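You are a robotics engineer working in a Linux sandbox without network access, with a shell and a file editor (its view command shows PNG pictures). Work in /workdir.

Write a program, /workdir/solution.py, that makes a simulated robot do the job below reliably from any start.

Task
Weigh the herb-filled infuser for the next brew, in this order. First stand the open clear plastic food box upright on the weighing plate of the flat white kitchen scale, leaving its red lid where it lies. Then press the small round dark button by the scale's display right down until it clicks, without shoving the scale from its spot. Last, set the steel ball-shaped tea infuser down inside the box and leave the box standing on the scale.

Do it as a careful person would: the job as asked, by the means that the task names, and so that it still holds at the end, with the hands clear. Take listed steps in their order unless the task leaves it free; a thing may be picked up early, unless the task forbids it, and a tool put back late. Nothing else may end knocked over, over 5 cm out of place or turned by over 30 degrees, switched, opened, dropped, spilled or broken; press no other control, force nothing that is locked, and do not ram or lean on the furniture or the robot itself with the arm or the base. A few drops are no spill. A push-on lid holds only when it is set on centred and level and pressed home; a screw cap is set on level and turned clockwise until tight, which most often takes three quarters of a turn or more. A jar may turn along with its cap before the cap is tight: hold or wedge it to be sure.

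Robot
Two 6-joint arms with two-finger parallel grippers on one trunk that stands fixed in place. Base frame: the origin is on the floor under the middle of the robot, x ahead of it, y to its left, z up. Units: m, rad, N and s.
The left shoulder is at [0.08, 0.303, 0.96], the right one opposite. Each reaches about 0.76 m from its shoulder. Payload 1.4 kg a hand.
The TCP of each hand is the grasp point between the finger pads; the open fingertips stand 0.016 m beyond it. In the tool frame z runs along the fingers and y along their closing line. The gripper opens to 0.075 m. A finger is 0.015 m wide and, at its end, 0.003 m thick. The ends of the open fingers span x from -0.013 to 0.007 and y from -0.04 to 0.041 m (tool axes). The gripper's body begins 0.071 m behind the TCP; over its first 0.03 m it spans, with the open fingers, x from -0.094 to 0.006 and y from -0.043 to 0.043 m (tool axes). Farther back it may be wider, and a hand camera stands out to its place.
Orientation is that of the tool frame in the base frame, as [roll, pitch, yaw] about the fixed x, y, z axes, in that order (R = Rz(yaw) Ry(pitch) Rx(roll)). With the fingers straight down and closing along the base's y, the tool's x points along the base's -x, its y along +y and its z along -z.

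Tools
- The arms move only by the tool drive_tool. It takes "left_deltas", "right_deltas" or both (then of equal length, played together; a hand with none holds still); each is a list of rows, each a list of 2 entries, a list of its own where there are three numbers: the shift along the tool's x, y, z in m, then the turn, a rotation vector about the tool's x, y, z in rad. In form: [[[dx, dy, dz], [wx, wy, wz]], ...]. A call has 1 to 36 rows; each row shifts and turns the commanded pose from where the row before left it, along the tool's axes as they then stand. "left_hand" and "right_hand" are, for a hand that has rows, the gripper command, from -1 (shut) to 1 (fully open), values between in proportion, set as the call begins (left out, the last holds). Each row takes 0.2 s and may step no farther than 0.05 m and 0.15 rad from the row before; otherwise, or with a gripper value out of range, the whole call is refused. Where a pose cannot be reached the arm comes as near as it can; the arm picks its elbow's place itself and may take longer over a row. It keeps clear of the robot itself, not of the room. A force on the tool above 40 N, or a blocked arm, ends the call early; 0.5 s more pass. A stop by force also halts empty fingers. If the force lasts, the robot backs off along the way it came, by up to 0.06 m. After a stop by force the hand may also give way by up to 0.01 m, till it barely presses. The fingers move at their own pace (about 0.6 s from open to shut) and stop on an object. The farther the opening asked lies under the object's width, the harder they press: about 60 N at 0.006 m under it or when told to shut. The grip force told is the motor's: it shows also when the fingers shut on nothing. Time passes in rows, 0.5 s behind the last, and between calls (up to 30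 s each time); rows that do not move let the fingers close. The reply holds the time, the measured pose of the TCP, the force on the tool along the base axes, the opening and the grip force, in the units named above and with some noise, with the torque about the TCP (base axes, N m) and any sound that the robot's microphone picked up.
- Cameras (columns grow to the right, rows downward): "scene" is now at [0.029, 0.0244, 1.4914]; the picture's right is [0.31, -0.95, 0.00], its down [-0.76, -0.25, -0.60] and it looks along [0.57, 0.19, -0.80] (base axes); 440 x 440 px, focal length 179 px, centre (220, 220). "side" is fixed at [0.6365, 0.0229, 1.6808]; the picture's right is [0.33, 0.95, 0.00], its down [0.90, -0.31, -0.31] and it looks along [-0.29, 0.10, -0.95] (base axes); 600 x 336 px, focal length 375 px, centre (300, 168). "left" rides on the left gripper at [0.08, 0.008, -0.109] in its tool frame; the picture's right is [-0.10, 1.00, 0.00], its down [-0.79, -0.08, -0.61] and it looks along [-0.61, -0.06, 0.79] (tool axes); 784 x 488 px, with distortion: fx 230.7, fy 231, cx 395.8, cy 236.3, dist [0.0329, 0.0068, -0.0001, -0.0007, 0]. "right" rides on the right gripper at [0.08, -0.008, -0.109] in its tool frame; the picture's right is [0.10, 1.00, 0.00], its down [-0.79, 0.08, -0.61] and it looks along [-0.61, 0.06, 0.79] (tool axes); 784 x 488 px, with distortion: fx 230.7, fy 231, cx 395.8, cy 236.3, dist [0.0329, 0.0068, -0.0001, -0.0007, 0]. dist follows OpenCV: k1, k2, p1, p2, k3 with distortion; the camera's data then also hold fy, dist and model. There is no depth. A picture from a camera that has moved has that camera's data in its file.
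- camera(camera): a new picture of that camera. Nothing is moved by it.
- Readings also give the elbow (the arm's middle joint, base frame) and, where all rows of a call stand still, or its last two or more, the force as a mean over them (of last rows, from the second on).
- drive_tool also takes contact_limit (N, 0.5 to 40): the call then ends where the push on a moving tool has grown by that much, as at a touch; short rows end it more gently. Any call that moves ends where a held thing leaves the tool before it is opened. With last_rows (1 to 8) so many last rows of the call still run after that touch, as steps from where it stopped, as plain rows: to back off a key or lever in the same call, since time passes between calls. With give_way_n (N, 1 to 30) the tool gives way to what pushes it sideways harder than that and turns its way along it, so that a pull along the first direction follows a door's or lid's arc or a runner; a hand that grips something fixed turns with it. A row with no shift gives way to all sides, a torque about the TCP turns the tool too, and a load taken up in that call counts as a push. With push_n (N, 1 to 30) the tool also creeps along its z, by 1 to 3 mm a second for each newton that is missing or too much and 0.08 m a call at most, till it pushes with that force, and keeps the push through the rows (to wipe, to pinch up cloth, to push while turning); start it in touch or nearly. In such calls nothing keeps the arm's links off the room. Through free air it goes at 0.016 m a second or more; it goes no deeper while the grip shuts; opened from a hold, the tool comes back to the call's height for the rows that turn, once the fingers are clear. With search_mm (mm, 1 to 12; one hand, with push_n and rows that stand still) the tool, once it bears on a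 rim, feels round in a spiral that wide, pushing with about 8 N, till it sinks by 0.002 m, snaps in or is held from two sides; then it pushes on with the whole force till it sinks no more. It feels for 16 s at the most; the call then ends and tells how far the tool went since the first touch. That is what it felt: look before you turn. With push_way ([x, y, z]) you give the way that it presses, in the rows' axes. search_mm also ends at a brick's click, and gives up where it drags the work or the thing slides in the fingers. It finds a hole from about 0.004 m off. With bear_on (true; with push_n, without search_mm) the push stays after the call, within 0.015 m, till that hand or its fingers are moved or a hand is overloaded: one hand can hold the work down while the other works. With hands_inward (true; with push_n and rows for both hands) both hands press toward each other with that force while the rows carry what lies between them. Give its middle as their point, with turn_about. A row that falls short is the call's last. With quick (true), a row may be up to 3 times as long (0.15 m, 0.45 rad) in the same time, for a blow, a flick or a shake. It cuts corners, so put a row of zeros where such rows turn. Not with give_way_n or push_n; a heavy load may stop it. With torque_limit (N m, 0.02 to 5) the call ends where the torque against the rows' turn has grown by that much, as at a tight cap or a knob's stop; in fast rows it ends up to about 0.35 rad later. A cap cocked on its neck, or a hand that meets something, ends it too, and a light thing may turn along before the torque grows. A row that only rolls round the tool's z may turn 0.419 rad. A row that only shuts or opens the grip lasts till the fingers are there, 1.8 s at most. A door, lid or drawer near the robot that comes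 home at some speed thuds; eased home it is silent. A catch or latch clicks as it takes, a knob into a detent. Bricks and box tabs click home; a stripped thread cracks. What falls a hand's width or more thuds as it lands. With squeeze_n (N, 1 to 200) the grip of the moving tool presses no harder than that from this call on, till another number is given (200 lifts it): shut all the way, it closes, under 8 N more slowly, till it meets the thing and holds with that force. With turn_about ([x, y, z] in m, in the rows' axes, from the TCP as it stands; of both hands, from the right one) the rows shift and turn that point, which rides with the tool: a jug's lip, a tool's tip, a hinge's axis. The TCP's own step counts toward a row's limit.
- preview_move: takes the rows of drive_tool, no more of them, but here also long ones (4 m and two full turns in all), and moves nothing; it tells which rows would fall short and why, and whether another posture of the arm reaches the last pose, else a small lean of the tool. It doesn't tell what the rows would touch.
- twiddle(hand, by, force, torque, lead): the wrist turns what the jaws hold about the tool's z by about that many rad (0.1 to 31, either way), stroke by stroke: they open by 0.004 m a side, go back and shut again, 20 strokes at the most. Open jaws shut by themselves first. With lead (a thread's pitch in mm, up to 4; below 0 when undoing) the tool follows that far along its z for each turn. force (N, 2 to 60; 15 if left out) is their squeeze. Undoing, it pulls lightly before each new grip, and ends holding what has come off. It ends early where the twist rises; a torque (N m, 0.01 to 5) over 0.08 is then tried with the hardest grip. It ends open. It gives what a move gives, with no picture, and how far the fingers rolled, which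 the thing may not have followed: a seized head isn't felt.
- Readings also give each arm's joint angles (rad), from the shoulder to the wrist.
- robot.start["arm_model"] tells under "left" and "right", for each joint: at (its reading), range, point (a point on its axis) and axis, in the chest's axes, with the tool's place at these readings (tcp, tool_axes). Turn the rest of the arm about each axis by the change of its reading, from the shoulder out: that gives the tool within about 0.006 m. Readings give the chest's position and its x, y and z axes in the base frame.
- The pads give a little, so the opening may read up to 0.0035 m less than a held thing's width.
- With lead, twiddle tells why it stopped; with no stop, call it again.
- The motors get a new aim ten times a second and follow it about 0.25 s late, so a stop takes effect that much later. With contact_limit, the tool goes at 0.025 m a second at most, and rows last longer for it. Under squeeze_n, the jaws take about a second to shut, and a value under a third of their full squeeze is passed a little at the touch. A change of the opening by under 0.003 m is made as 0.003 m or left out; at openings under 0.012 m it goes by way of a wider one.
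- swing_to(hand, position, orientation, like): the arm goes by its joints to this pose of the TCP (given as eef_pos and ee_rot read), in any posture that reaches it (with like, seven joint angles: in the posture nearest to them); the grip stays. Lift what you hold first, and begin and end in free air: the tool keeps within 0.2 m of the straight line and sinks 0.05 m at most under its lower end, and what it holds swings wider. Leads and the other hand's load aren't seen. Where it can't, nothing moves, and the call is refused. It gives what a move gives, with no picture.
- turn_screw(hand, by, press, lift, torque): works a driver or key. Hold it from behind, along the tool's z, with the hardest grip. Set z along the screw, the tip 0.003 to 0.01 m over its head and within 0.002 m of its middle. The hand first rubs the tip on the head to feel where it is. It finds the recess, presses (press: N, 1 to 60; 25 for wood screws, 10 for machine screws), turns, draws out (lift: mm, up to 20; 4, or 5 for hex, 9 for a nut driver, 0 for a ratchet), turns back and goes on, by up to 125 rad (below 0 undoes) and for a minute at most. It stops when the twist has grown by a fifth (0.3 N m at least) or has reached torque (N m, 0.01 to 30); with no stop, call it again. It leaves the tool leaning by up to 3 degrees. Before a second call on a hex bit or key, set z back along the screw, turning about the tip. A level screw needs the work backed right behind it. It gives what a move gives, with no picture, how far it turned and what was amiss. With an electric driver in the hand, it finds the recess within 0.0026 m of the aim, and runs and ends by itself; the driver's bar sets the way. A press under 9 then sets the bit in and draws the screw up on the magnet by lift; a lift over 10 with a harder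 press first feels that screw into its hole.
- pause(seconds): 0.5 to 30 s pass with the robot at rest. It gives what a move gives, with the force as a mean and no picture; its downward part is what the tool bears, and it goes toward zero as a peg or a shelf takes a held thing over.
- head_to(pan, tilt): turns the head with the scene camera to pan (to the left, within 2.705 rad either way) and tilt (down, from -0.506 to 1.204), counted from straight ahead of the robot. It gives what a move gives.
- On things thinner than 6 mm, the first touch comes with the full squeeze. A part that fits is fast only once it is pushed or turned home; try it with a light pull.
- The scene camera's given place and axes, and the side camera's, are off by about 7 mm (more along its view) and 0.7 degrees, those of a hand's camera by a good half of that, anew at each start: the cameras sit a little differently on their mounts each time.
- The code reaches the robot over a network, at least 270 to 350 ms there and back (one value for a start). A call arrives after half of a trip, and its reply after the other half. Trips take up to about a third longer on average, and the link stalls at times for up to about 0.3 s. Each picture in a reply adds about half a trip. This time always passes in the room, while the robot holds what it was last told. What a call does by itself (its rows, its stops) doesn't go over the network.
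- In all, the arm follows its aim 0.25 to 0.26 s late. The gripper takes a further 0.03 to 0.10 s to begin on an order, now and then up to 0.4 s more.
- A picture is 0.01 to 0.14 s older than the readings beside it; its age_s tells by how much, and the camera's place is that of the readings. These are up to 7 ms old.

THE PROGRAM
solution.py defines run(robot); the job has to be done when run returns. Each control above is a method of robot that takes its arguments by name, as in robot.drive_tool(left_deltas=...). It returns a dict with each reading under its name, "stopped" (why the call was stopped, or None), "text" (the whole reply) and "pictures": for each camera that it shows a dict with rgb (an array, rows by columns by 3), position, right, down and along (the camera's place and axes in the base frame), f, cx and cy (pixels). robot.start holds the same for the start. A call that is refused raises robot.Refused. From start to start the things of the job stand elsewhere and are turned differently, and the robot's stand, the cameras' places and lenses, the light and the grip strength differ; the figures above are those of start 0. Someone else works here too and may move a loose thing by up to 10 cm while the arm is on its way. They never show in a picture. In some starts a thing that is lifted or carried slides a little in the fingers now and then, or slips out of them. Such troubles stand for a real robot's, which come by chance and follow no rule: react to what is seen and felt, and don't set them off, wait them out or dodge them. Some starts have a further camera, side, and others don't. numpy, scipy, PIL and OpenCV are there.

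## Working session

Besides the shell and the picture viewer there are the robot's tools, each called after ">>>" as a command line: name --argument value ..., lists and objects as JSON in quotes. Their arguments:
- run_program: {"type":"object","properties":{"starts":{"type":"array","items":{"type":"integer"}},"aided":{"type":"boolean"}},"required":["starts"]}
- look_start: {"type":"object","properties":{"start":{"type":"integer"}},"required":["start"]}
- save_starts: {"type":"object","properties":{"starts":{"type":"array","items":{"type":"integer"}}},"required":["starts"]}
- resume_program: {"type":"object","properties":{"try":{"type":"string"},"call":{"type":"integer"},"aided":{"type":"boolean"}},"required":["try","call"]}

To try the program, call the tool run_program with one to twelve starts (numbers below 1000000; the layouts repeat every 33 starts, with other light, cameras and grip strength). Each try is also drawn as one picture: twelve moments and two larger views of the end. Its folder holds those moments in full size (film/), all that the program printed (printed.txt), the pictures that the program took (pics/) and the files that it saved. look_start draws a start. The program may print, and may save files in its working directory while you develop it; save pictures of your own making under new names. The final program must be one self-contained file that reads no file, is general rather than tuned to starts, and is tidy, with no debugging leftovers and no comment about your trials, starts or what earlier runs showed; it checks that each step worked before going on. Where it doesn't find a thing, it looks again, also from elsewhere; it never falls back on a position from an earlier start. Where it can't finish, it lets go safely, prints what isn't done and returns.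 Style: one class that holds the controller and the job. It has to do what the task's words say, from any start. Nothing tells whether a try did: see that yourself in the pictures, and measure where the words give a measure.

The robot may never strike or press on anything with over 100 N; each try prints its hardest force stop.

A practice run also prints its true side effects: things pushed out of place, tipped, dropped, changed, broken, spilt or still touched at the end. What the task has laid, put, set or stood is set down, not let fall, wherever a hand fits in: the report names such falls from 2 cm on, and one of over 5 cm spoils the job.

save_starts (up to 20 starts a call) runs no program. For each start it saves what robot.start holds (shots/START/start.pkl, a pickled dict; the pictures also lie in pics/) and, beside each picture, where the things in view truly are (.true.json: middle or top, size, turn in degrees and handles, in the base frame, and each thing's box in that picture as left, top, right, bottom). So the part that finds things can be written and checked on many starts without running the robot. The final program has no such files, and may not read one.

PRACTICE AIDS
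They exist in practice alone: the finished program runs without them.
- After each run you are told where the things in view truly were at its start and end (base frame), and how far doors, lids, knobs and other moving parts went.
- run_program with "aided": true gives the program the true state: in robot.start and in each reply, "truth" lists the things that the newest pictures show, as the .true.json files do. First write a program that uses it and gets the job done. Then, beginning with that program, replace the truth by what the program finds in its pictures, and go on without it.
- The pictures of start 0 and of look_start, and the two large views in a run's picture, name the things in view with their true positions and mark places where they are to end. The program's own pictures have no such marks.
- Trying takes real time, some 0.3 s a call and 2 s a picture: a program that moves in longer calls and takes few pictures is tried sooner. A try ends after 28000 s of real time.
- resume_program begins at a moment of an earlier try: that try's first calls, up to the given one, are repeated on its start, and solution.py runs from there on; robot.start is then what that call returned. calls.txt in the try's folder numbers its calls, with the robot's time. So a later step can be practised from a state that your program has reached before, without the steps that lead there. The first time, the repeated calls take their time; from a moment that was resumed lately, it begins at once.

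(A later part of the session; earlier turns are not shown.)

```bash
cd /workdir && cat src/p5_ctl.py src/z_dev.py
```

```text
# ---------------------------------------------------------------- the robot at work

class Weighing:
    """Drives the two arms through the job.  Each round clears the view, takes stock of the
    counter and does the first step that is still missing; a step that goes wrong raises
    RuntimeError, and the next round goes on from whatever is then seen."""

    def __init__(self, robot):
        self.robot = robot
        # Per arm: its pose as read and as commanded (aim), the camera's pose on the tool (mount),
        # how far off that camera sees the fingertips (tips), and the calibration.
        self.arms = {hand: SimpleNamespace(hand=hand, read=None, aim=None, opening=None, mount=None, tips=None,
                                           bias=np.zeros(6), shift=np.zeros(3), twist=np.eye(3), sightings=[])
                     for hand in SIDE}
        self.take_in(robot.start)
        for arm in self.arms.values():
            arm.aim = arm.read
        self.scene = SimpleNamespace(cloth=None, scale=None, box=None, ball=None, lid=None, filled=False)
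        self.entries = ball_entry_table()
        self.load = None
        self.missed = {}
        self.calibrated = self.tared = self.ball_left_in_box = False

    # ------------------------------------------------------------ moving

    def take_in(self, reply):
        for hand, arm in self.arms.items():
            if f'{hand}_eef_pos' in reply:
                axes = Rotation.from_euler('xyz', reply[f'{hand}_ee_rot']).as_matrix()
                arm.read = np.array(reply[f'{hand}_eef_pos'], float), axes
                arm.opening = reply[f'{hand}_gripper_width']
        return reply

    @staticmethod
    def pose(arm):
        """Where the TCP truly is."""
        return true_pose(arm, joints_for(arm.hand, *arm.read)[0])

    def steer(self, arm, aims, step, opening=None, **options):
        """Takes the commanded pose straight from aim to aim, by at most step a row."""
        if opening is not None:
            options[f'{arm.hand}_hand'] = float(2 * opening / FULL_OPENING - 1)
        position, axes = arm.aim
        rows = []
        for aim in aims:
            goal, goal_axes = pose_for(arm.hand, joints_for(arm.hand, *aim, LEAST_SPARE)[0])
            way, rotation = goal - position, spin_of(axes.T @ goal_axes)
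            count = int(max(np.linalg.norm(way) / step, np.linalg.norm(rotation) / min(5 * step, 0.14))) + 1
            for _ in range(count):
                rows.append([(way @ axes / count).tolist(), (rotation / count).tolist()])
                axes = axes @ spin(rotation / count)
            position = goal
        for first in range(0, len(rows), 36):
            reply = self.take_in(self.robot.drive_tool(**{f'{arm.hand}_deltas': rows[first:first + 36]}, **options))
            if reply['stopped']:
                arm.aim = arm.read
                raise RuntimeError(f"the {arm.hand} arm stopped: {reply['stopped']}")
        arm.aim = position, axes
        return reply

    def drive(self, arm, poses, step, **options):
        """Moves the hand through true poses."""
        return self.steer(arm, [pose_for(arm.hand, joint_readings(arm, *pose)[0]) for pose in poses], step, **options)

    def nudge(self, arm, way, step=0.012):
        return self.steer(arm, [(arm.aim[0] + way, arm.aim[1])], step)

    def set_fingers(self, arm, opening, **options):
        options[f'{arm.hand}_hand'] = float(2 * opening / FULL_OPENING - 1)
        self.take_in(self.robot.drive_tool(**{f'{arm.hand}_deltas': [[[0.0] * 3, [0.0] * 3]]}, **options))

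    def settle(self, arm, pose):
        """Moves on until the soft joints have really brought the hand there."""
        for _ in range(3):
            miss = pose[0] - self.pose(arm)[0]
            if np.linalg.norm(miss) > 0.0025:
                self.nudge(arm, 0.85 * miss, 0.008)

    def reach(self, arm, pose):
        self.drive(arm, [pose], 0.012)
        self.settle(arm, pose)

    def rise(self, arm, height):
        """Goes straight up until the hand is really that high."""
        for _ in range(3):
            short = height - self.pose(arm)[0][2]
            if short > 0.004:
                self.nudge(arm, (short + max(arm.read[0][2] - arm.aim[0][2] + SAG, 0)) * UP)

    def follow(self, arm, way, points, things, clearance, step, **options):
        """Takes the hand along a way, or as far above it as its points need to pass over the
        things.  It stays low until the first of them comes."""
        position, axes = way
        lowest = clear_heights(position, axes, points, things, clearance)
        climb = np.argmax(lowest > max(lowest[0], position[0, 2]) + 0.01)
        for leg in [slice(0, climb), slice(climb - 1, None)] if climb > 2 else [slice(None)]:
            level = lowest[leg].max()
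            self.rise(arm, level)
            above = np.maximum(position[leg], [-np.inf, -np.inf, level + SAG / 3])
            self.drive(arm, list(zip(above, axes[leg]))[1:], step, **options)

    def travel(self, arm, pose, opening):
        """Takes the empty hand a long way, by the joints."""
        ends = joints_for(arm.hand, *arm.read)[0], joint_readings(arm, *pose)[0]
        poses = [true_pose(arm, joints) for joints in np.linspace(*ends, int(np.abs(ends[1] - ends[0]).max() / 0.1) + 2)]
        way = [np.array(part) for part in zip(*poses)]
        self.follow(arm, way, hand_points(FULL_OPENING), obstacles(self.scene), 0.035, 0.045, opening=opening)

    def park(self, arm):
        """Takes the hand out of the way and out of the head camera's view."""
        park = np.array(PARK) * [1, SIDE[arm.hand], 1], pointing(0.5 * SIDE[arm.hand], 0.0)
        if apart(arm.read, park) > 0.04:
            self.rise(arm, SCALE_TOP + BOX_HEIGHT + 0.04)
            self.travel(arm, true_pose(arm, joints_for(arm.hand, *park)[0]), FULL_OPENING)
            arm.aim = arm.read

    # ------------------------------------------------------------ looking

    def picture(self, camera):
        return view_of(self.robot.camera(camera=camera)['pictures'][camera])

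    def look(self, arm):
        """A picture from the hand.  Where it shows enough cloth, it also calibrates the arm."""
        view = self.picture(arm.hand)
        if arm.mount is None:
            arm.mount = joined(inverse(arm.read), (view.position, view.axes))
        arm.read = joined((view.position, view.axes), inverse(arm.mount))
        if arm.tips is None and arm.opening > FULL_OPENING - 0.002:
            arm.tips = find_fingertips(seen_from(view, arm.mount), arm.opening)
        mount = arm.mount if arm.tips is None else (arm.mount[0] - arm.tips, arm.mount[1])
        fingers = [finger_points(arm.opening, side, FINGER[k:k + 2]) for side in (1, -1) for k in range(len(FINGER) - 1)]
        for part, border in [(part, 7) for part in fingers] + [(block(PALM, 5), 12), (block(NECK, 3), 12)]:
            hide(seen_from(view, mount), part, border)
        view = seen_from(view, joined(self.pose(arm), mount))
        camera = locate_camera(view, self.scene.cloth, (0.006, 0.025) if arm.sightings else (0.015, 0.08))
        view.loose = 0.4 if camera is None else 0.15
        if camera is None:
            return view
        calibrate(arm, joints_for(arm.hand, *arm.read)[0], joined(camera, inverse(mount)))
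        return seen_from(view, camera)

    def look_out(self, arm, place):
        """A picture from high over the near side of a place."""
        base = BASE[:2] * [1, SIDE[arm.hand]]
        distance = np.linalg.norm(place - base)
        position = np.append(base + (place - base) * min(distance - 0.1, 0.55) / distance, COUNTER + 0.16)
        self.travel(arm, (position, pointing(bearing(arm.hand, position), 0.45)), FULL_OPENING)
        view = self.look(arm)
        self.park(arm)
        return view

    def find_missing(self, view):
        """Adds to the scene what it lacks and the view shows; tells whether it is then complete."""
        scene = self.scene
        if scene.scale is None:
            scene.scale = find_scale(view)
        if scene.scale is None:
            return False
        if scene.box is None:
            scene.box = find_box(view, scene.scale)
        if scene.ball is None:
            scene.ball = find_ball(view, scene.scale, scene.box)
        return scene.box is not None and scene.ball is not None

    def survey(self):
        """Takes stock of the counter with the head camera, and with the hands' where that isn't enough."""
        if self.scene.cloth is None:
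            self.take_in(self.robot.head_to(pan=0.0, tilt=HEAD_TILT))
        view = self.picture('scene')
        self.scene = scene = SimpleNamespace(cloth={cell: cloth_pattern(view, cell) for cell in (0.006, 0.003)},
                                             scale=None, box=None, ball=None, lid=find_lid(view), filled=False)
        for hand, place in LOOKOUTS:
            if self.find_missing(view):
                break
            view = self.look_out(self.arms[hand], np.array(place))
        if self.find_missing(view):
            scene.filled = self.ball_left_in_box = bool(outside(BOX_FOOT, spot_of(scene.box), scene.ball[0]) < 0)
            scene.ball = None if scene.filled else scene.ball

    def home_in(self, arm, name, thing, refind, pose_at, height):
        """Steers the hand by its camera to that height over its pose at a thing, and returns that
        pose.  A thing that the hand misses has been moved, unless the head has since seen it there again."""
        surveyed = thing
        for count in range(4):
            found = refind(self.look(arm), thing)
            if not arm.sightings:
                raise RuntimeError(f'the {arm.hand} hand cannot tell where it is')
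            if found is not None:
                thing = found
            elif count and not (name in self.missed and apart(self.missed[name], surveyed) < 0.01):
                self.missed[name] = surveyed
                raise RuntimeError(f'the {name} is not where it was seen')
            goal = pose_at(thing)
            if count and apart(self.pose(arm), raised(goal, height)) < 0.008:
                break
            self.reach(arm, raised(goal, height))
        return goal

    # ------------------------------------------------------------ handling

    def go_down(self, arm, pose):
        """Goes straight down to a pose, in two stages so as to stay over it."""
        self.reach(arm, raised(pose, 0.025))
        self.settle(arm, pose)
        if apart(self.pose(arm), pose) > 0.012:
            raise RuntimeError(f'something is in the way of the {arm.hand} hand')

    def holds(self):
        low, high = self.load.grip.widths
        return low < self.load.arm.opening < high

    def take(self, arm, name, pose, grip, points):
        """Goes down and grips a thing, whose points are given in the tool's axes."""
        self.go_down(arm, pose)
        before = arm.opening
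        self.set_fingers(arm, 0.0, squeeze_n=grip.squeeze)
        self.load = SimpleNamespace(arm=arm, name=name, home=pose, grip=grip,
                                    points=np.vstack([points, hand_points(arm.opening)]))
        if not self.holds():
            self.load = None
            self.set_fingers(arm, before)
            raise RuntimeError(f'the grip missed the {name}')

    def check_hold(self):
        if not self.holds():
            raise RuntimeError(f'the {self.load.name} slipped out')

    def carry(self, pose):
        """Carries the load to straight over a pose."""
        arm, things = self.load.arm, obstacles(self.scene, self.load.name)
        self.follow(arm, carry_way(arm.hand, self.pose(arm), pose), self.load.points, things, 0.026, 0.03)
        self.check_hold()

    def let_go(self):
        arm, opening = self.load.arm, self.load.grip.opening
        self.check_hold()
        for _ in range(3):
            self.set_fingers(arm, opening)
            if arm.opening > opening - 0.004:
                break
        self.load = None

    def set_down(self, pose):
        """Lowers the load until it rests with a light push, and lets go."""
        self.reach(self.load.arm, raised(pose, 0.004))
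        self.nudge(self.load.arm, -0.010 * UP, 0.005)
        self.let_go()

    def withdraw(self):
        """Puts back whatever is still held and parks both hands."""
        if self.load is not None and self.holds():
            self.carry(self.load.home)
            self.set_down(self.load.home)
        self.load = None
        for arm in sorted(self.arms.values(), key=lambda arm: -SIDE[arm.hand] * arm.read[0][1]):
            self.park(arm)

    # ------------------------------------------------------------ the steps

    def calibrate_arms(self):
        """Learns each arm's errors, folded and stretched out, so that plans keep within its true reach."""
        for arm in self.arms.values():
            self.look(arm)
            self.look_out(arm, self.scene.scale[:2])
        self.calibrated = True

    def move_box(self):
        scene = self.scene
        plan = plan_box_move(self.arms, scene, self.entries)
        if plan.cost > HOPELESS:
            raise RuntimeError('the box cannot be brought to the plate')
        arm, leaning = self.arms[plan.hand], float(lean_of(scene.box) > 0.03)
        self.tared = self.tared and self.ball_left_in_box
        self.travel(arm, raised(joined(scene.box, plan.grip), 0.09), BOX_GRIP.opening)
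        pick = self.home_in(arm, 'box', scene.box,
                            lambda view, box: refind_box(view, scene.scale, box, max(view.loose, leaning)),
                            lambda box: joined(box, plan.grip), 0.05)
        self.take(arm, 'box', pick, BOX_GRIP, placed(loop(BOX_RIM), *inverse(plan.grip)))
        end = joined(plan.goal, plan.grip)
        self.carry(end)
        if on_plate(plan.goal, scene.scale):
            scale = upright(scene.scale, SCALE_TOP)
            at_scale = joined(inverse(scale), end)
            end = self.home_in(arm, 'scale', scale, lambda view, top: refind_scale(view, top, view.loose),
                               lambda top: joined(top, at_scale), 0.025)
        self.set_down(end)

    def tare(self):
        scene = self.scene
        button = upright(on_scale(scene.scale, BUTTON), BUTTON_TOP)
        plan = min((plan_reach(arm, button[0], PRESS_POINT, 0.0, obstacles(scene, 'scale'), 0.15)
                    for arm in self.arms.values()), key=lambda plan: plan.cost)
        if plan.cost > HOPELESS:
            raise RuntimeError('the button cannot be reached')
        arm, at_button = self.arms[plan.hand], joined(inverse(button), plan.pose)
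        self.travel(arm, raised(plan.pose, 0.08), 0.0)
        touch = self.home_in(arm, 'button', button, refind_button, lambda top: joined(top, at_button), 0.025)
        self.settle(arm, raised(touch, 0.008))
        for _ in range(12):
            aside = (touch[0] - self.pose(arm)[0]) * [1, 1, 0]
            if 'click' in self.nudge(arm, 0.4 * aside - 0.003 * UP)['text']:
                self.nudge(arm, -0.014 * UP, 0.004)
                self.tared = True
                return
        raise RuntimeError('the button did not click')

    def move_ball(self):
        scene = self.scene
        if scene.ball is None:
            raise RuntimeError('the infuser is nowhere to be seen')
        plan = plan_ball_move(self.arms, scene, self.entries)
        if plan.cost > HOPELESS:
            raise RuntimeError('the infuser cannot be brought to the box')
        arm, grip = self.arms[plan.hand], joined(inverse(scene.ball), plan.pick)
        self.travel(arm, raised(plan.pick, 0.09), FULL_OPENING)
        pick = self.home_in(arm, 'infuser', scene.ball, lambda view, ball: find_ball(view, scene.scale, scene.box, ball),
                            lambda ball: joined(ball, grip), 0.05)
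        self.take(arm, 'infuser', pick, BALL_GRIP, BALL_IN_HAND + BALL_RADIUS * np.vstack([np.eye(3), -np.eye(3)]))
        self.carry(plan.end)
        if plan.entries is None:
            self.set_down(plan.end)
            return
        entry = self.home_in(arm, 'box', scene.box, lambda view, box: refind_box(view, scene.scale, box, view.loose),
                             lambda box: plan_ball_entry(arm, plan.entries, box).pose, 0.07)
        self.go_down(arm, entry)
        self.let_go()
        self.ball_left_in_box = True

    def undone(self):
        """The steps that are not done, as (words, method), in their order."""
        scene = self.scene
        placed_well = scene.box is not None and on_plate(scene.box, scene.scale)
        steps = [('stand the box on the weighing plate', self.move_box, placed_well),
                 ('press the button', self.tare, self.tared),
                 ('set the infuser in the box', self.move_ball, scene.filled)]
        return [(words, method) for words, method, done in steps if not done]

    def work(self):
        troubles = 0
        for count in range(MOST_ROUNDS + 1):
            try:
                self.withdraw()
                self.survey()
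                if not self.undone() or count == MOST_ROUNDS or troubles >= MOST_TROUBLES:
                    break
                if self.scene.box is None:
                    raise RuntimeError('the scale or the box is nowhere to be seen')
                (self.undone()[0][1] if self.calibrated else self.calibrate_arms)()
            except (RuntimeError, self.robot.Refused) as trouble:
                print(f'Trouble: {trouble}.')
                troubles += 1
        for words, _ in self.undone():
            print(f'Not done: {words}.')


def run(robot):
    Weighing(robot).work()


import pickle as _pickle, traceback as _tb, time as _time
np.set_printoptions(precision=4, suppress=True, linewidth=220)
_LOG = []; _TR = []; _EV = []; _W = [None]; _P = [None]
def note(*a): _TR.append(' '.join(map(str, a)))
def _mm(p): return None if p is None else (np.asarray(p) * 1000).round().astype(int).tolist()
def _sp(p): return None if p is None else '%s y%.0f l%.1f' % (_mm(p[0]), np.degrees(spot_of(p)[2]), np.degrees(lean_of(p)))
def _tl(p): return '%s t%.0f' % (_mm(p[0]), np.degrees(np.arccos(-p[1][2, 2])))
def _strip(o):
    o = dict(o)
    o['pictures'] = {c: {k: v for k, v in p.items() if k != 'rgb'} for c, p in o.get('pictures', {}).items()}
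    return o
class _Proxy:
    def __init__(s, r): s._r = r; s.start = r.start; s.Refused = r.Refused; s.n = 0; s.t = 0
    def __getattr__(s, name):
        f = getattr(s._r, name)
        def g(**k):
            s.n += 1
            try: o = f(**k)
            except s._r.Refused as e:
                note(s.n, 'REFUSED', name, e); _LOG.append((name, k, str(e))); raise
            _LOG.append((name, k, _strip(o))); s.t = o.get('clock', s.t)
            line = '%d %s' % (s.n, name if name != 'camera' else 'camera ' + k['camera'])
            for h in ('left', 'right'):
                if h + '_deltas' in k:
                    d = np.array(k[h + '_deltas']); a = _W[0].arms[h]
                    rd = np.array(o[h + '_eef_pos']), Rotation.from_euler('xyz', o[h + '_ee_rot']).as_matrix()
                    q, sp = joints_for(h, *rd)
                    line = '%d %s t=%.0f n%d d%.0f %s p=%s sp%.0f F=%s w=%.1f' % (s.n, h[0], o['clock'], len(d), 1000 * np.linalg.norm(d[:, 0], axis=1).sum(), {a: round(b, 2) for a, b in k.items() if 'deltas' not in a} or '', _tl(true_pose(a, q)), sp * 1000, np.round(o[h + '_ft_force']).astype(int).tolist(), 1000 * o[h + '_gripper_width'])
            extra = [l for l in o['text'].split('\n') if not l.startswith(('clock', 'left', 'right', 'chest', 'head', 'truth', 'taken'))] if name != 'camera' else []
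            note(line, *[l[:90] for l in extra])
            if name == 'camera' and o.get('truth'):
                note('   T', *['%s %s %s %s;' % (t['name'].split()[-1], _mm(t.get('centre')), t.get('yaw', t.get('now')), t.get('tilt', '')) for t in o['truth'] if t['name'].split()[-1] in ('box', 'infuser', 'scale')])
            return o
        return g
def _wrap(name, show):
    f = globals()[name]
    def g(*a, **k):
        r = f(*a, **k); t = show(r, *a)
        if t: note('   #', t)
        return r
    globals()[name] = g
_FITS = []
_wrap('fit_thing', lambda r, *a: _FITS.append('s%.2f m%.2f' % (r.seen, r.match)))
def _fits():
    t = ' '.join(_FITS[-3:]); _FITS.clear(); return t
def _miss(n, r):
    if r is None: _EV.append('miss-%s@%d' % (n, _P[0].n))
    return '%s %s %s' % (n, _sp(r), _fits())
_wrap('refind_box', lambda r, *a: _miss('box', r))
_wrap('find_box', lambda r, *a: _miss('BOX', r))
_wrap('find_ball', lambda r, *a: _miss('ball', r))
_wrap('refind_button', lambda r, *a: _miss('button', r))
_wrap('refind_scale', lambda r, *a: _miss('scale', r))
_wrap('find_fingertips', lambda r, *a: 'tips %s' % _mm(r))
_wrap('locate_camera', lambda r, v, *a: (_EV.append('unloc@%d' % _P[0].n) or 'not located') if r is None else 'located %s %s' % (_mm(r[0] - v.position), np.degrees(spin_of(r[1] @ v.axes.T)).round(1)))
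_wrap('calibrate', lambda r, a, *b: 'bias %s shift %s' % (np.degrees(a.bias).round(1), _mm(a.shift)) if len(a.sightings) <= 2 else None)
def _pb(r, *a):
    if r.cost > 99: return 'no plan'
    _EV.append('BOX-%s c%.0f%s%s' % (r.hand[0], r.cost, ' short' * bool(abs(r.grip[0][0]) > .06), ' stage' * bool(r.goal[0][2] < .71))); return 'PLAN box %s c%.1f grip %s goal %s' % (r.hand, r.cost, _tl(r.grip), _sp(r.goal))
_wrap('plan_box_move', _pb)
def _pl(r, *a):
    _EV.append('BALL-%s c%.0f%s' % (r.hand[0], r.cost, ' stage' * (r.entries is None))); return 'PLAN ball %s c%.1f pick %s end %s' % (r.hand, r.cost, _tl(r.pick), _tl(r.end))
_wrap('plan_ball_move', _pl)
_home = Weighing.home_in
def _hm(self, arm, name, *a):
    r = _home(self, arm, name, *a); note('   # goal', name, _tl(r)); return r
Weighing.home_in = _hm
_print = print
def print(*a): note('!!', *a); _EV.append('@%d %s' % (_P[0].n, a[0]))
def run(robot):
    t = _time.process_time(); _P[0] = _Proxy(robot)
    try:
        _W[0] = Weighing(_P[0]); _W[0].work()
    except Exception: _print(_tb.format_exc())
    _print('calls %d t %.0f cpu %.0f |' % (_P[0].n, _P[0].t, _time.process_time() - t), ', '.join(_EV))
    open('trace.txt', 'w').write('\n'.join(_TR) + '\n')
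    _pickle.dump((_strip(robot.start), _LOG), open('log.pkl', 'wb'))
```

```bash
cd /workdir && cat src/p2_vis.py src/p3_find.py
```

```text
# ---------------------------------------------------------------- pictures

def view_of(picture):
    """A picture with its camera.  The cloth's colours all lack one channel, so the
    weakest channel (pale) shows white, steel and clear plastic against it."""
    rgb = picture['rgb'].astype(np.float32)
    axes = np.array([picture['right'], picture['down'], picture['along']], float).T
    return SimpleNamespace(
        rgb=rgb, pale=rgb.min(2), free=np.ones(rgb.shape[:2], np.float32),
        position=np.array(picture['position'], float), axes=spin(spin_of(axes)),
        focal=np.array([picture['f'], picture.get('fy', picture['f'])], float),
        centre=np.array([picture['cx'], picture['cy']], float),
        lens=np.array(picture.get('dist', np.zeros(5)), float))


def seen_from(view, camera):
    """The same picture, with its camera at another pose."""
    return SimpleNamespace(**{**vars(view), 'position': camera[0], 'axes': camera[1]})


def project(view, points):
    """Pixels of points in the base frame."""
    local = (points - view.position) @ view.axes
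    depth = np.maximum(local[..., 2], 1e-3)
    x, y = local[..., 0] / depth, local[..., 1] / depth
    k1, k2, p1, p2, k3 = view.lens
    r2 = np.minimum(x * x + y * y, 9.0)
    gain = 1 + r2 * (k1 + r2 * (k2 + r2 * k3))
    return np.stack([x * gain + 2 * p1 * x * y + p2 * (r2 + 2 * x * x),
                     y * gain + 2 * p2 * x * y + p1 * (r2 + 2 * y * y)], -1) * view.focal + view.centre


def pixels_per_metre(view, points):
    return view.focal[0] / np.linalg.norm(points - view.position, axis=-1)


def sample(image, pixels):
    pixels = np.clip(pixels, -1e4, 1e4).astype(np.float32)
    return cv2.remap(image, pixels[..., 0], pixels[..., 1], cv2.INTER_LINEAR)


def hide(view, points, border):
    """Marks what a convex body covers, and a border of pixels round it, as not seen."""
    hull = cv2.convexHull(np.clip(project(view, points), -4000, 4000).round().astype(np.int32))
    cv2.fillConvexPoly(view.free, hull, 0.0)
    cv2.polylines(view.free, [hull], True, 0.0, 2 * border + 1)


def covered(view, outline, spot, height, border=0.0):
    """The mask of the pixels that show a level outline, grown by a border."""
    points = stand(loop(np.add(outline, border)), spot, height)
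    polygon = np.clip(project(view, points), -4000, 4000).round().astype(np.int32)
    return cv2.fillPoly(np.zeros(view.free.shape, np.uint8), [polygon], 1) > 0


def map_points(cell, height, area=MAP):
    """The middles of a grid's cells on a level plane: far side up, left side left."""
    x = area[0] - cell * (np.arange(round((area[0] - area[1]) / cell)) + 0.5)
    y = area[2] - cell * (np.arange(round((area[2] - area[3]) / cell)) + 0.5)
    return np.stack(np.meshgrid(x, y, [height], indexing='ij'), -1)[:, :, 0]


def from_above(view, image, cell, height, area=MAP):
    """An image as it would look from straight above, if all lay at that height."""
    fine = sample(image, project(view, map_points(cell / 2, height, area)))
    return cv2.resize(fine, None, fx=0.5, fy=0.5, interpolation=cv2.INTER_AREA)


def pixel_size(view, points):
    """The length on a level plane that one pixel covers at these points."""
    ray = points - view.position
    return (ray ** 2).sum(-1) / np.maximum(-ray[..., 2], 1e-3) / view.focal[0]


def cloth_pattern(view, cell):
    """The cloth's colour pattern from above, and the mask of where it is seen."""
    red, green, blue = np.moveaxis(view.rgb, 2, 0)
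    hues = np.dstack([red - green, (red + green) / 2 - blue])
    vivid = cv2.GaussianBlur(np.linalg.norm(hues, axis=2) / (view.rgb.mean(2) + 20), (0, 0), 1.5) > 0.17
    top = from_above(view, np.dstack([hues, vivid * view.free]), cell, COUNTER)
    sharp = pixel_size(view, map_points(cell, COUNTER)) < max(0.009, 2 * cell)
    mask = ((top[..., 2] > 0.99) & sharp).astype(np.float32)

    def smooth(sigma):
        return (cv2.GaussianBlur(top[..., :2] * mask[..., None], (0, 0), sigma)
                / (cv2.GaussianBlur(mask, (0, 0), sigma)[..., None] + 1e-4))

    return (smooth(0.9) - smooth(8)) * mask[..., None], mask


def match_patches(seen, known, cell, half, search):
    """Rows of (x, y) where a patch of cloth is seen and (x, y) where the map has it."""
    filled = [cv2.blur(mask, (2 * half + 1,) * 2) for _, mask in (seen, known)]
    edge, step = half + search, round(0.03 / cell)
    pairs = []
    for i in range(edge, filled[0].shape[0] - edge, step):
        for j in range(edge, filled[0].shape[1] - edge, step):
            if filled[0][i, j] < 0.65 or filled[1][i, j] < 0.5:
                continue
            score = cv2.matchTemplate(known[0][i - edge:i + edge + 1, j - edge:j + edge + 1],
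                                      seen[0][i - half:i + half + 1, j - half:j + half + 1], cv2.TM_CCORR_NORMED)
            p, q = np.unravel_index(score.argmax(), score.shape)
            if score[p, q] < 0.5 or not (0 < p < 2 * search and 0 < q < 2 * search):
                continue
            w = score[p - 1:p + 2, q - 1:q + 2]
            mixed = (w[2, 2] + w[0, 0] - w[0, 2] - w[2, 0]) / 4
            curve = np.array([[w[2, 1] + w[0, 1] - 2 * w[1, 1], mixed], [mixed, w[1, 2] + w[1, 0] - 2 * w[1, 1]]])
            if np.linalg.det(curve) > 1e-9:
                peak = -np.linalg.solve(curve, [(w[2, 1] - w[0, 1]) / 2, (w[1, 2] - w[1, 0]) / 2])
                if np.abs(peak).max() < 1:
                    pairs.append([i, j, i + p - search + peak[0], j + q - search + peak[1]])
    return np.array([MAP[0], MAP[2]] * 2) - cell * (np.reshape(pairs, (-1, 4)) + 0.5)


def locate_camera(view, cloth, spread):
    """The camera pose at which the cloth in a picture fits the map, given the doubt of the
    view's own place and turn; None if too few patches agree."""
    position, axes, spread = view.position, view.axes, np.repeat(spread, 3)
    change, agree = np.zeros(6), 0
    for cell, half, search, tolerance in MATCH_STAGES:
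        pairs = match_patches(cloth_pattern(view, cell), cloth[cell], cell, half, search)
        if len(pairs) < 8:
            continue
        seen = np.c_[pairs[:, :2], np.full(len(pairs), COUNTER)]
        weight = 1 / np.hypot(1, pixel_size(view, seen) / 0.004)[:, None]
        rays = (seen - view.position) @ view.axes

        def misses(change):
            origin, way = position + change[:3], rays @ (spin(change[3:]) @ axes).T
            hit = origin + way * (COUNTER - origin[2]) / np.minimum(way[:, 2:], -1e-3)
            return (hit[:, :2] - pairs[:, 2:]) * weight

        for width in (3 * tolerance, tolerance):
            change = least_squares(lambda c: np.append(damped(misses(c) / width), c / spread),
                                   change, x_scale=spread, max_nfev=40).x
        view = seen_from(view, (position + change[:3], spin(change[3:]) @ axes))
        agree = int((np.linalg.norm(misses(change), axis=1) < 0.002).sum())
    return (view.position, view.axes) if agree >= 25 else None


def outline_samples(view, bodies):
    """Even samples round the silhouette of convex bodies: the weights that mix each
    from the bodies' points, its pixel, and the outward normal there."""
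    points = np.vstack(bodies)
    local = (points - view.position) @ view.axes
    if local[:, 2].min() < 0.005:
        return np.zeros((0, len(points))), np.zeros((0, 2)), np.zeros((0, 2))

    def flatten(local):
        return (local[:, :2] / local[:, 2:] * view.focal).astype(np.float32)

    flat = flatten(local)
    hulls = [part[cv2.convexHull(flat[part], clockwise=False, returnPoints=False).ravel()]
             for part in np.split(np.arange(len(points)), np.cumsum([len(part) for part in bodies])[:-1])]
    unit = np.eye(len(points))
    samples = []
    for hull in hulls:
        closed = np.append(hull, hull[0])
        along = np.append(0, np.cumsum(np.linalg.norm(np.diff(flat[closed], axis=0), axis=1)))
        count = int(np.clip(along[-1] / 2, 24, 240))
        index = np.interp((np.arange(count) + 0.5) * along[-1] / count, along, np.arange(len(closed)))
        part = (index % 1)[:, None]
        mix = unit[closed[index.astype(int)]] * (1 - part) + unit[closed[index.astype(int) + 1]] * part
        pixels = project(view, mix @ points)
        tangent = np.roll(pixels, -1, 0) - np.roll(pixels, 1, 0)
        normals = tangent[:, ::-1] * [1, -1] / (np.linalg.norm(tangent, axis=1, keepdims=True) + 1e-9)
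        outer = [all(cv2.pointPolygonTest(flat[other], place, False) < 0 for other in hulls if other is not hull)
                 for place in flatten(mix @ local).tolist()]
        samples.append((mix[outer], pixels[outer], normals[outer]))
    return [np.vstack(parts) for parts in zip(*samples)]


def find_edges(view, image, pixels, normals, reach, ceiling):
    """Along each normal, the offset and height of the best outward step down in the image,
    and whether that place is in sight, against a background darker than the ceiling."""
    offsets = np.arange(-np.ceil(reach) - 3, np.ceil(reach) + 3.1, 0.5)
    line = pixels[:, None] + offsets[:, None] * normals[:, None]
    level = cv2.GaussianBlur(sample(image, line), (7, 1), 1.2)
    free = sample(view.free, line) > 0.99
    middle = free.shape[1] // 2
    seen = free[:, middle - 4:middle + 5].all(1) & (level[:, middle + 4:].min(1) < ceiling)
    step = (level[:, :-6] - level[:, 6:]) * (free[:, :-6] & free[:, 6:])
    offsets = offsets[3:-3]
    peak = (step[:, 1:-1] >= step[:, :-2]) & (step[:, 1:-1] >= step[:, 2:])
    merit = peak * np.sqrt(np.maximum(step[:, 1:-1], 0)) * np.exp(-0.5 * (offsets[1:-1] / reach) ** 2)
    best, rows = merit.argmax(1) + 1, np.arange(len(pixels))
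    a, b, c = step[rows, best - 1], step[rows, best], step[rows, best + 1]
    fraction = np.clip((c - a) / np.maximum(2 * b - a - c, 1e-6) / 2, -0.5, 0.5)
    return offsets[best] + 0.5 * fraction, b * (merit.max(1) > 0), seen


def fit_outline(view, image, bodies, pose, spread, reach, least_step, ceiling=np.inf, wanted=None):
    """Fits the pose of convex bodies that are brighter than what lies round them.  The spread
    gives the doubt of their place and turn (0: known), the reach that of their edges in pixels.
    The result tells what share of the outline is in sight (seen) and what share of that lies
    on an edge (match).  With wanted, only the outline near the points that it marks is used."""
    basis = np.diag(spread)[:, np.array(spread) > 0]
    value = np.zeros(basis.shape[1])
    points = np.vstack(bodies)
    fit = SimpleNamespace(pose=pose, seen=0.0, match=0.0)

    def moved(value):
        change = basis @ value
        return pose[0] + change[:3], spin(change[3:]) @ pose[1]

    for reach in np.append(np.geomspace(max(reach, 2.5), 2.0, 4 if reach > 6 else 2), 2.0):
        samples = outline_samples(view, [placed(part, *fit.pose) for part in bodies])
        mix, pixels, normals = samples if wanted is None else (part[samples[0] @ wanted > 0.3] for part in samples)
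        if len(pixels) == 0:
            return SimpleNamespace(pose=pose, seen=0.0, match=0.0)
        offset, step, seen = find_edges(view, image, pixels, normals, reach, ceiling)
        good = seen & (step > least_step)
        if good.sum() < 6:
            return SimpleNamespace(pose=pose, seen=seen.mean(), match=0.0)
        on_outline = mix[good] @ points
        goal, normals = (pixels + offset[:, None] * normals)[good], normals[good]
        tolerance = np.maximum(0.7, 0.0006 * pixels_per_metre(view, placed(on_outline, *fit.pose)))

        def misses(value):
            return ((project(view, placed(on_outline, *moved(value))) - goal) * normals).sum(1)

        value = least_squares(lambda v: np.append(damped(misses(v) / np.maximum(tolerance, reach / 3)), v),
                              value, max_nfev=25).x
        match = (np.abs(misses(value)) < 2.1 * tolerance).sum() / seen.sum()
        fit = SimpleNamespace(pose=moved(value), seen=seen.mean(), match=match)
    return fit


# ---------------------------------------------------------------- finding the things

def body(*rings):
    return np.vstack([ring(outline, height) for outline, height in rings])


def disc(radius):
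    return radius, radius, radius


BOX_BODIES = [body((BOX_RIM, 0.06), (BOX_RIM, 0.055)), body((BOX_WAIST, 0.056), (BOX_FOOT, 0.004), (BOX_SOLE, 0.0))]
SCALE_BODY = body((SCALE_OUTLINE, -0.0005), (SCALE_OUTLINE, -0.003))
BUTTON_BODY = body((disc(BUTTON_RADIUS), -0.0005), (disc(BUTTON_RADIUS), -0.003))
# The ball's lower half mirrors the cloth; what shows is its bright cap.
BALL_CAP = body((disc(0.019), 0.026), (disc(0.014), 0.035), (disc(0.014), 0.021))


def on_scale(scale, place):
    """The spot of a place that is given in the scale's own frame."""
    return np.append(stand(np.append(place, 0), scale, 0)[:2], scale[2])


def brightness(view):
    """How pale the cloth is in a picture, and how pale white is."""
    pixels = project(view, map_points(0.01, COUNTER, (0.95, 0.38, 0.5, -0.5)))
    colours = sample(view.rgb, pixels)[sample(view.free, pixels) > 0.99]
    if len(colours) < 100:
        colours = view.rgb.reshape(-1, 3)
    cloth = np.percentile(colours.min(1), 35)
    return cloth, max(np.percentile(colours.min(1), 98), WHITE_TO_CLOTH * np.median(colours.max(1)), cloth + 60)


def against_background(view, scale):
    """The view with an image (contrast) in which clear plastic and steel stand out bright: by
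    being paler than the cloth, or darker than the scale's white top.  It runs from 0 to
    about 1.  The scale's edge and its display and button count as not seen."""
    cloth, white = brightness(view)
    contrast, free = (view.pale - cloth) / (white - cloth), view.free.copy()
    border = 0.003 + 1 / pixels_per_metre(view, upright(scale, SCALE_TOP)[0])
    top = covered(view, SCALE_OUTLINE, scale, SCALE_TOP, -border)
    free[covered(view, SCALE_OUTLINE, scale, SCALE_TOP, border) & ~top] = 0
    free[covered(view, PANEL_OUTLINE, on_scale(scale, PANEL), SCALE_TOP, border - 0.003)] = 0
    if (free[top] > 0).any():
        contrast[top] = 2 * (1 - view.pale[top] / np.percentile(view.pale[top & (free > 0)], 85))
    return SimpleNamespace(**{**vars(view), 'contrast': contrast.astype(np.float32), 'free': free, 'top': top})


def likely_spots(view, image, outline, height, allowed, count, least=0.2):
    """The spots where an outline, level at that height, best holds the image's bright
    part and has a dark band round it; allowed tells where on the counter to search."""
    cell = 0.006
    points = map_points(cell, height)
    top = from_above(view, np.dstack([image * view.free, view.free]), cell, height)
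    half = int((np.hypot(*outline[:2]) + 0.02) / cell)
    x, y = -cell * np.mgrid[-half:half + 1, -half:half + 1]
    headings = [0.0] if outline[0] == outline[1] else np.arange(18) * np.pi / 18
    scores = []
    for heading in headings:
        out = beyond(outline, x * np.cos(heading) + y * np.sin(heading), y * np.cos(heading) - x * np.sin(heading))
        means = []
        for part in (out < -0.003, (out > 0.005) & (out < 0.02)):
            total = cv2.filter2D(top, -1, (part / part.sum()).astype(np.float32), borderType=cv2.BORDER_CONSTANT)
            means.append((total[..., 0] / np.maximum(total[..., 1], 0.05), total[..., 1]))
        (inside, seen), (round_it, _) = means
        scores.append((inside - round_it) * np.minimum(1, seen / 0.7) * allowed(points))
    scores = np.array(scores)
    spots = []
    for _ in range(count):
        k, i, j = np.unravel_index(scores.argmax(), scores.shape)
        if scores[k, i, j] < least:
            break
        spots.append(np.array([*points[i, j, :2], headings[k]]))
        scores[:, max(i - 4, 0):i + 5, max(j - 4, 0):j + 5] = 0
    return spots


def fit_thing(view, image, bodies, pose, doubt, loose, least_step, ceiling=np.inf):
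    """Fits the pose of a thing that lies within doubt of the given one.  Loose, from 0 to 1,
    tells how far its height and lean are in doubt too."""
    reach = doubt * pixels_per_metre(view, placed(np.vstack(bodies), *pose).mean(0))
    spread = [2 * doubt, 2 * doubt, 0.01 * loose, 0.1 * loose, 0.1 * loose, 0.3]
    return fit_outline(view, image, bodies, pose, spread, reach, least_step, ceiling)


def within_reach(points):
    x, y = points[..., 0], np.abs(points[..., 1])
    return (np.hypot(x - BASE[0], y - BASE[1]) < 0.76) & (y < 0.55)


def best_fit(fits, least_match, least_seen):
    """The pose of the best fit that is good enough, or None."""
    fits = [fit for fit in fits if fit.match >= least_match and fit.seen >= least_seen]
    return max(fits, key=lambda fit: fit.match * fit.seen ** 0.3).pose if fits else None


def refind_scale(view, pose, loose=0.0):
    """The pose of the scale's top, near the given one."""
    return best_fit([fit_thing(view, view.pale, [SCALE_BODY], pose, 0.012, loose, 20)], 0.6, 0.25)


def find_scale(view):
    """The scale's spot, heading away from the display."""
    cloth, white = brightness(view)
    image = np.clip(((view.pale - cloth) / (white - cloth) - 0.5) / 0.2, 0, 1).astype(np.float32)
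    for spot in likely_spots(view, image, SCALE_OUTLINE, SCALE_TOP, within_reach, 2):
        pose = refind_scale(view, upright(spot, SCALE_TOP))
        if pose is not None:
            ends = [spot_of(pose), spot_of(pose) + [0, 0, np.pi]]
            panels = [view.pale[covered(view, PANEL_OUTLINE, on_scale(end, PANEL), SCALE_TOP, -0.004) & (view.free > 0)]
                      for end in ends]
            if min(map(len, panels)) >= 10:
                return ends[np.argmin([np.percentile(panel, 10) for panel in panels])]
    return None


def refind_button(view, pose):
    """The pose of the button's top, near the given one."""
    fit = fit_thing(view, -view.pale, [BUTTON_BODY], pose, 0.006, 0.0, 25)
    found = best_fit([fit], 0.75, 0.4)
    return found and (found[0], pose[1])


def resting(spot, scale):
    """The pose in which the box rests at a spot: on the cloth, on the scale or across its edge."""
    sole = loop(BOX_SOLE)
    ground = np.where(outside(SCALE_OUTLINE, scale, stand(sole, spot, 0)) < -0.005, SCALE_TOP, COUNTER)
    along, across, height = linprog([0, 0, 1], -(sole + UP), -ground, bounds=(None, None)).x
    position, axes = upright(spot, height)
    return position, axes @ spin([across, -along, 0])


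def fit_box(view, pose, doubt, loose=0.0):
    return fit_thing(view, view.contrast, BOX_BODIES, pose, doubt, loose, 0.05, 0.62)


def refind_box(view, scale, pose, loose):
    """The box's pose, near the given one."""
    view = against_background(view, scale)
    return best_fit([fit_box(view, pose, doubt, loose) for doubt in (0.005, 0.012)], 0.7, 0.2)


def edged_spot(view, scale, middle):
    """The spot, within a few cm of a given one, where the box's outline best meets edges."""
    offsets = block([[-0.04, -0.04, 0.0], [0.04, 0.04, 0.0]], 15)[::15]
    height = resting(middle, scale)[0][2]
    span = 0.005 * pixels_per_metre(view, upright(middle, height)[0]) + 0.5
    best = (0.0, middle)
    for heading in np.arange(18) * np.pi / 18:
        spot = np.append(middle[:2], heading)
        bodies = [stand(part, spot, height) for part in BOX_BODIES]
        mix, _, normals = outline_samples(view, bodies)
        if len(mix):
            pixels = project(view, mix @ np.vstack(bodies) + offsets[:, None])
            inner, outer = pixels - span * normals, pixels + span * normals
            step = np.clip(sample(view.contrast, inner) - sample(view.contrast, outer), -0.15, 0.15)
            scores = (step * sample(view.free, inner) * sample(view.free, outer)).mean(1)
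            best = max(best, (scores.max(), spot + offsets[scores.argmax()]), key=lambda entry: entry[0])
    return best[1]


def film_share(view, pose):
    """How much of the box's silhouette at this pose looks like clear plastic."""
    without = SimpleNamespace(**{**vars(view), 'free': view.free.copy()})
    hide(without, placed(BOX_BODIES[1], *pose), 0)
    inside = view.contrast[view.free > without.free]
    return np.mean((inside > 0.07) & (inside < 0.65)) if len(inside) else 0.0


def find_box(view, scale):
    """The pose of the box."""
    view = against_background(view, scale)
    film = np.clip((view.contrast - 0.08) / 0.2, 0, 1)
    spots = likely_spots(view, film, BOX_RIM, COUNTER + 0.8 * BOX_HEIGHT, within_reach, 3)
    fits = []
    for middle in spots + [on_scale(scale, PLATE)]:
        fit = fit_box(view, resting(edged_spot(view, scale, middle), scale), 0.008)
        fits.append(fit_box(view, resting(spot_of(fit.pose), scale), 0.005))
    return best_fit([fit for fit in fits if film_share(view, fit.pose) > 0.7], 0.65, 0.2)


def find_ball(view, scale, box, near=None):
    """The infuser's pose, anywhere or near a given one.  On the scale, in the box or not,
    it is a dark disc; on the cloth, a bright cap."""
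    def allowed(points):
        return within_reach(points) if near is None else np.linalg.norm((points - near[0])[..., :2], axis=-1) < 0.02

    def over_scale(points):
        return allowed(points) & (outside(SCALE_OUTLINE, scale, points) < -0.005)

    def over_cloth(points):
        return allowed(points) & (outside(SCALE_OUTLINE, scale, points) > 0.015)

    view = against_background(view, scale)
    dark = np.clip((view.contrast - 0.45) / 0.15, 0, 1) * view.top * view.free
    size = 2 * max(1, round(0.005 * pixels_per_metre(view, upright(scale, SCALE_TOP)[0]))) + 1
    for operation in (cv2.MORPH_CLOSE, cv2.MORPH_OPEN):
        dark = cv2.morphologyEx(dark, operation, cv2.getStructuringElement(cv2.MORPH_ELLIPSE, (size, size)))
    for spot in likely_spots(view, dark, disc(BALL_RADIUS), SCALE_TOP + 0.022, over_scale, 1, 0.3):
        return upright(spot, SCALE_TOP)
    if box is not None:
        hide(view, placed(np.vstack(BOX_BODIES), *box), 1)
    bright, smooth = np.clip((view.contrast - 0.1) / 0.4, 0, 1), cv2.GaussianBlur(view.pale, (0, 0), 0.8)
    for spot in likely_spots(view, bright, disc(0.016), COUNTER + 0.028, over_cloth, 3, 0.4):
        pose = best_fit([fit_thing(view, smooth, [BALL_CAP], upright(spot, COUNTER), 0.008, 0.0, 10)], 0.4, 0.5)
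        if pose is not None:
            return pose[0], np.eye(3)
    return None


def find_fingertips(view, opening):
    """In a view whose frame is the tool, how far off their nominal place the fingertips are seen."""
    fingers = [finger_points(opening, side, FINGER[:3]) for side in (1, -1)]
    shade = cv2.GaussianBlur(2.5 * view.rgb.max(2) - 1.5 * view.pale, (0, 0), 0.7)
    fit = fit_outline(view, -np.minimum(shade, 160), fingers, (np.zeros(3), np.eye(3)), [0.005] * 3 + [0] * 3, 12, 8,
                      wanted=1.0 * (np.vstack(fingers)[:, 2] > FINGER[2, 0]))
    return fit.pose[0] if fit.match > 0.7 else None


def find_lid(view):
    """The red lid's spot."""
    redness = view.rgb[..., 0] - view.rgb[..., 1]
    red = np.clip((redness / np.percentile(redness, 99.8) - 0.6) / 0.25, 0, 1).astype(np.float32)
    spots = likely_spots(view, red, LID_OUTLINE, COUNTER + LID_HEIGHT, lambda points: np.abs(points[..., 1]) < 0.5, 1)
    return spots[0] if spots else None
```

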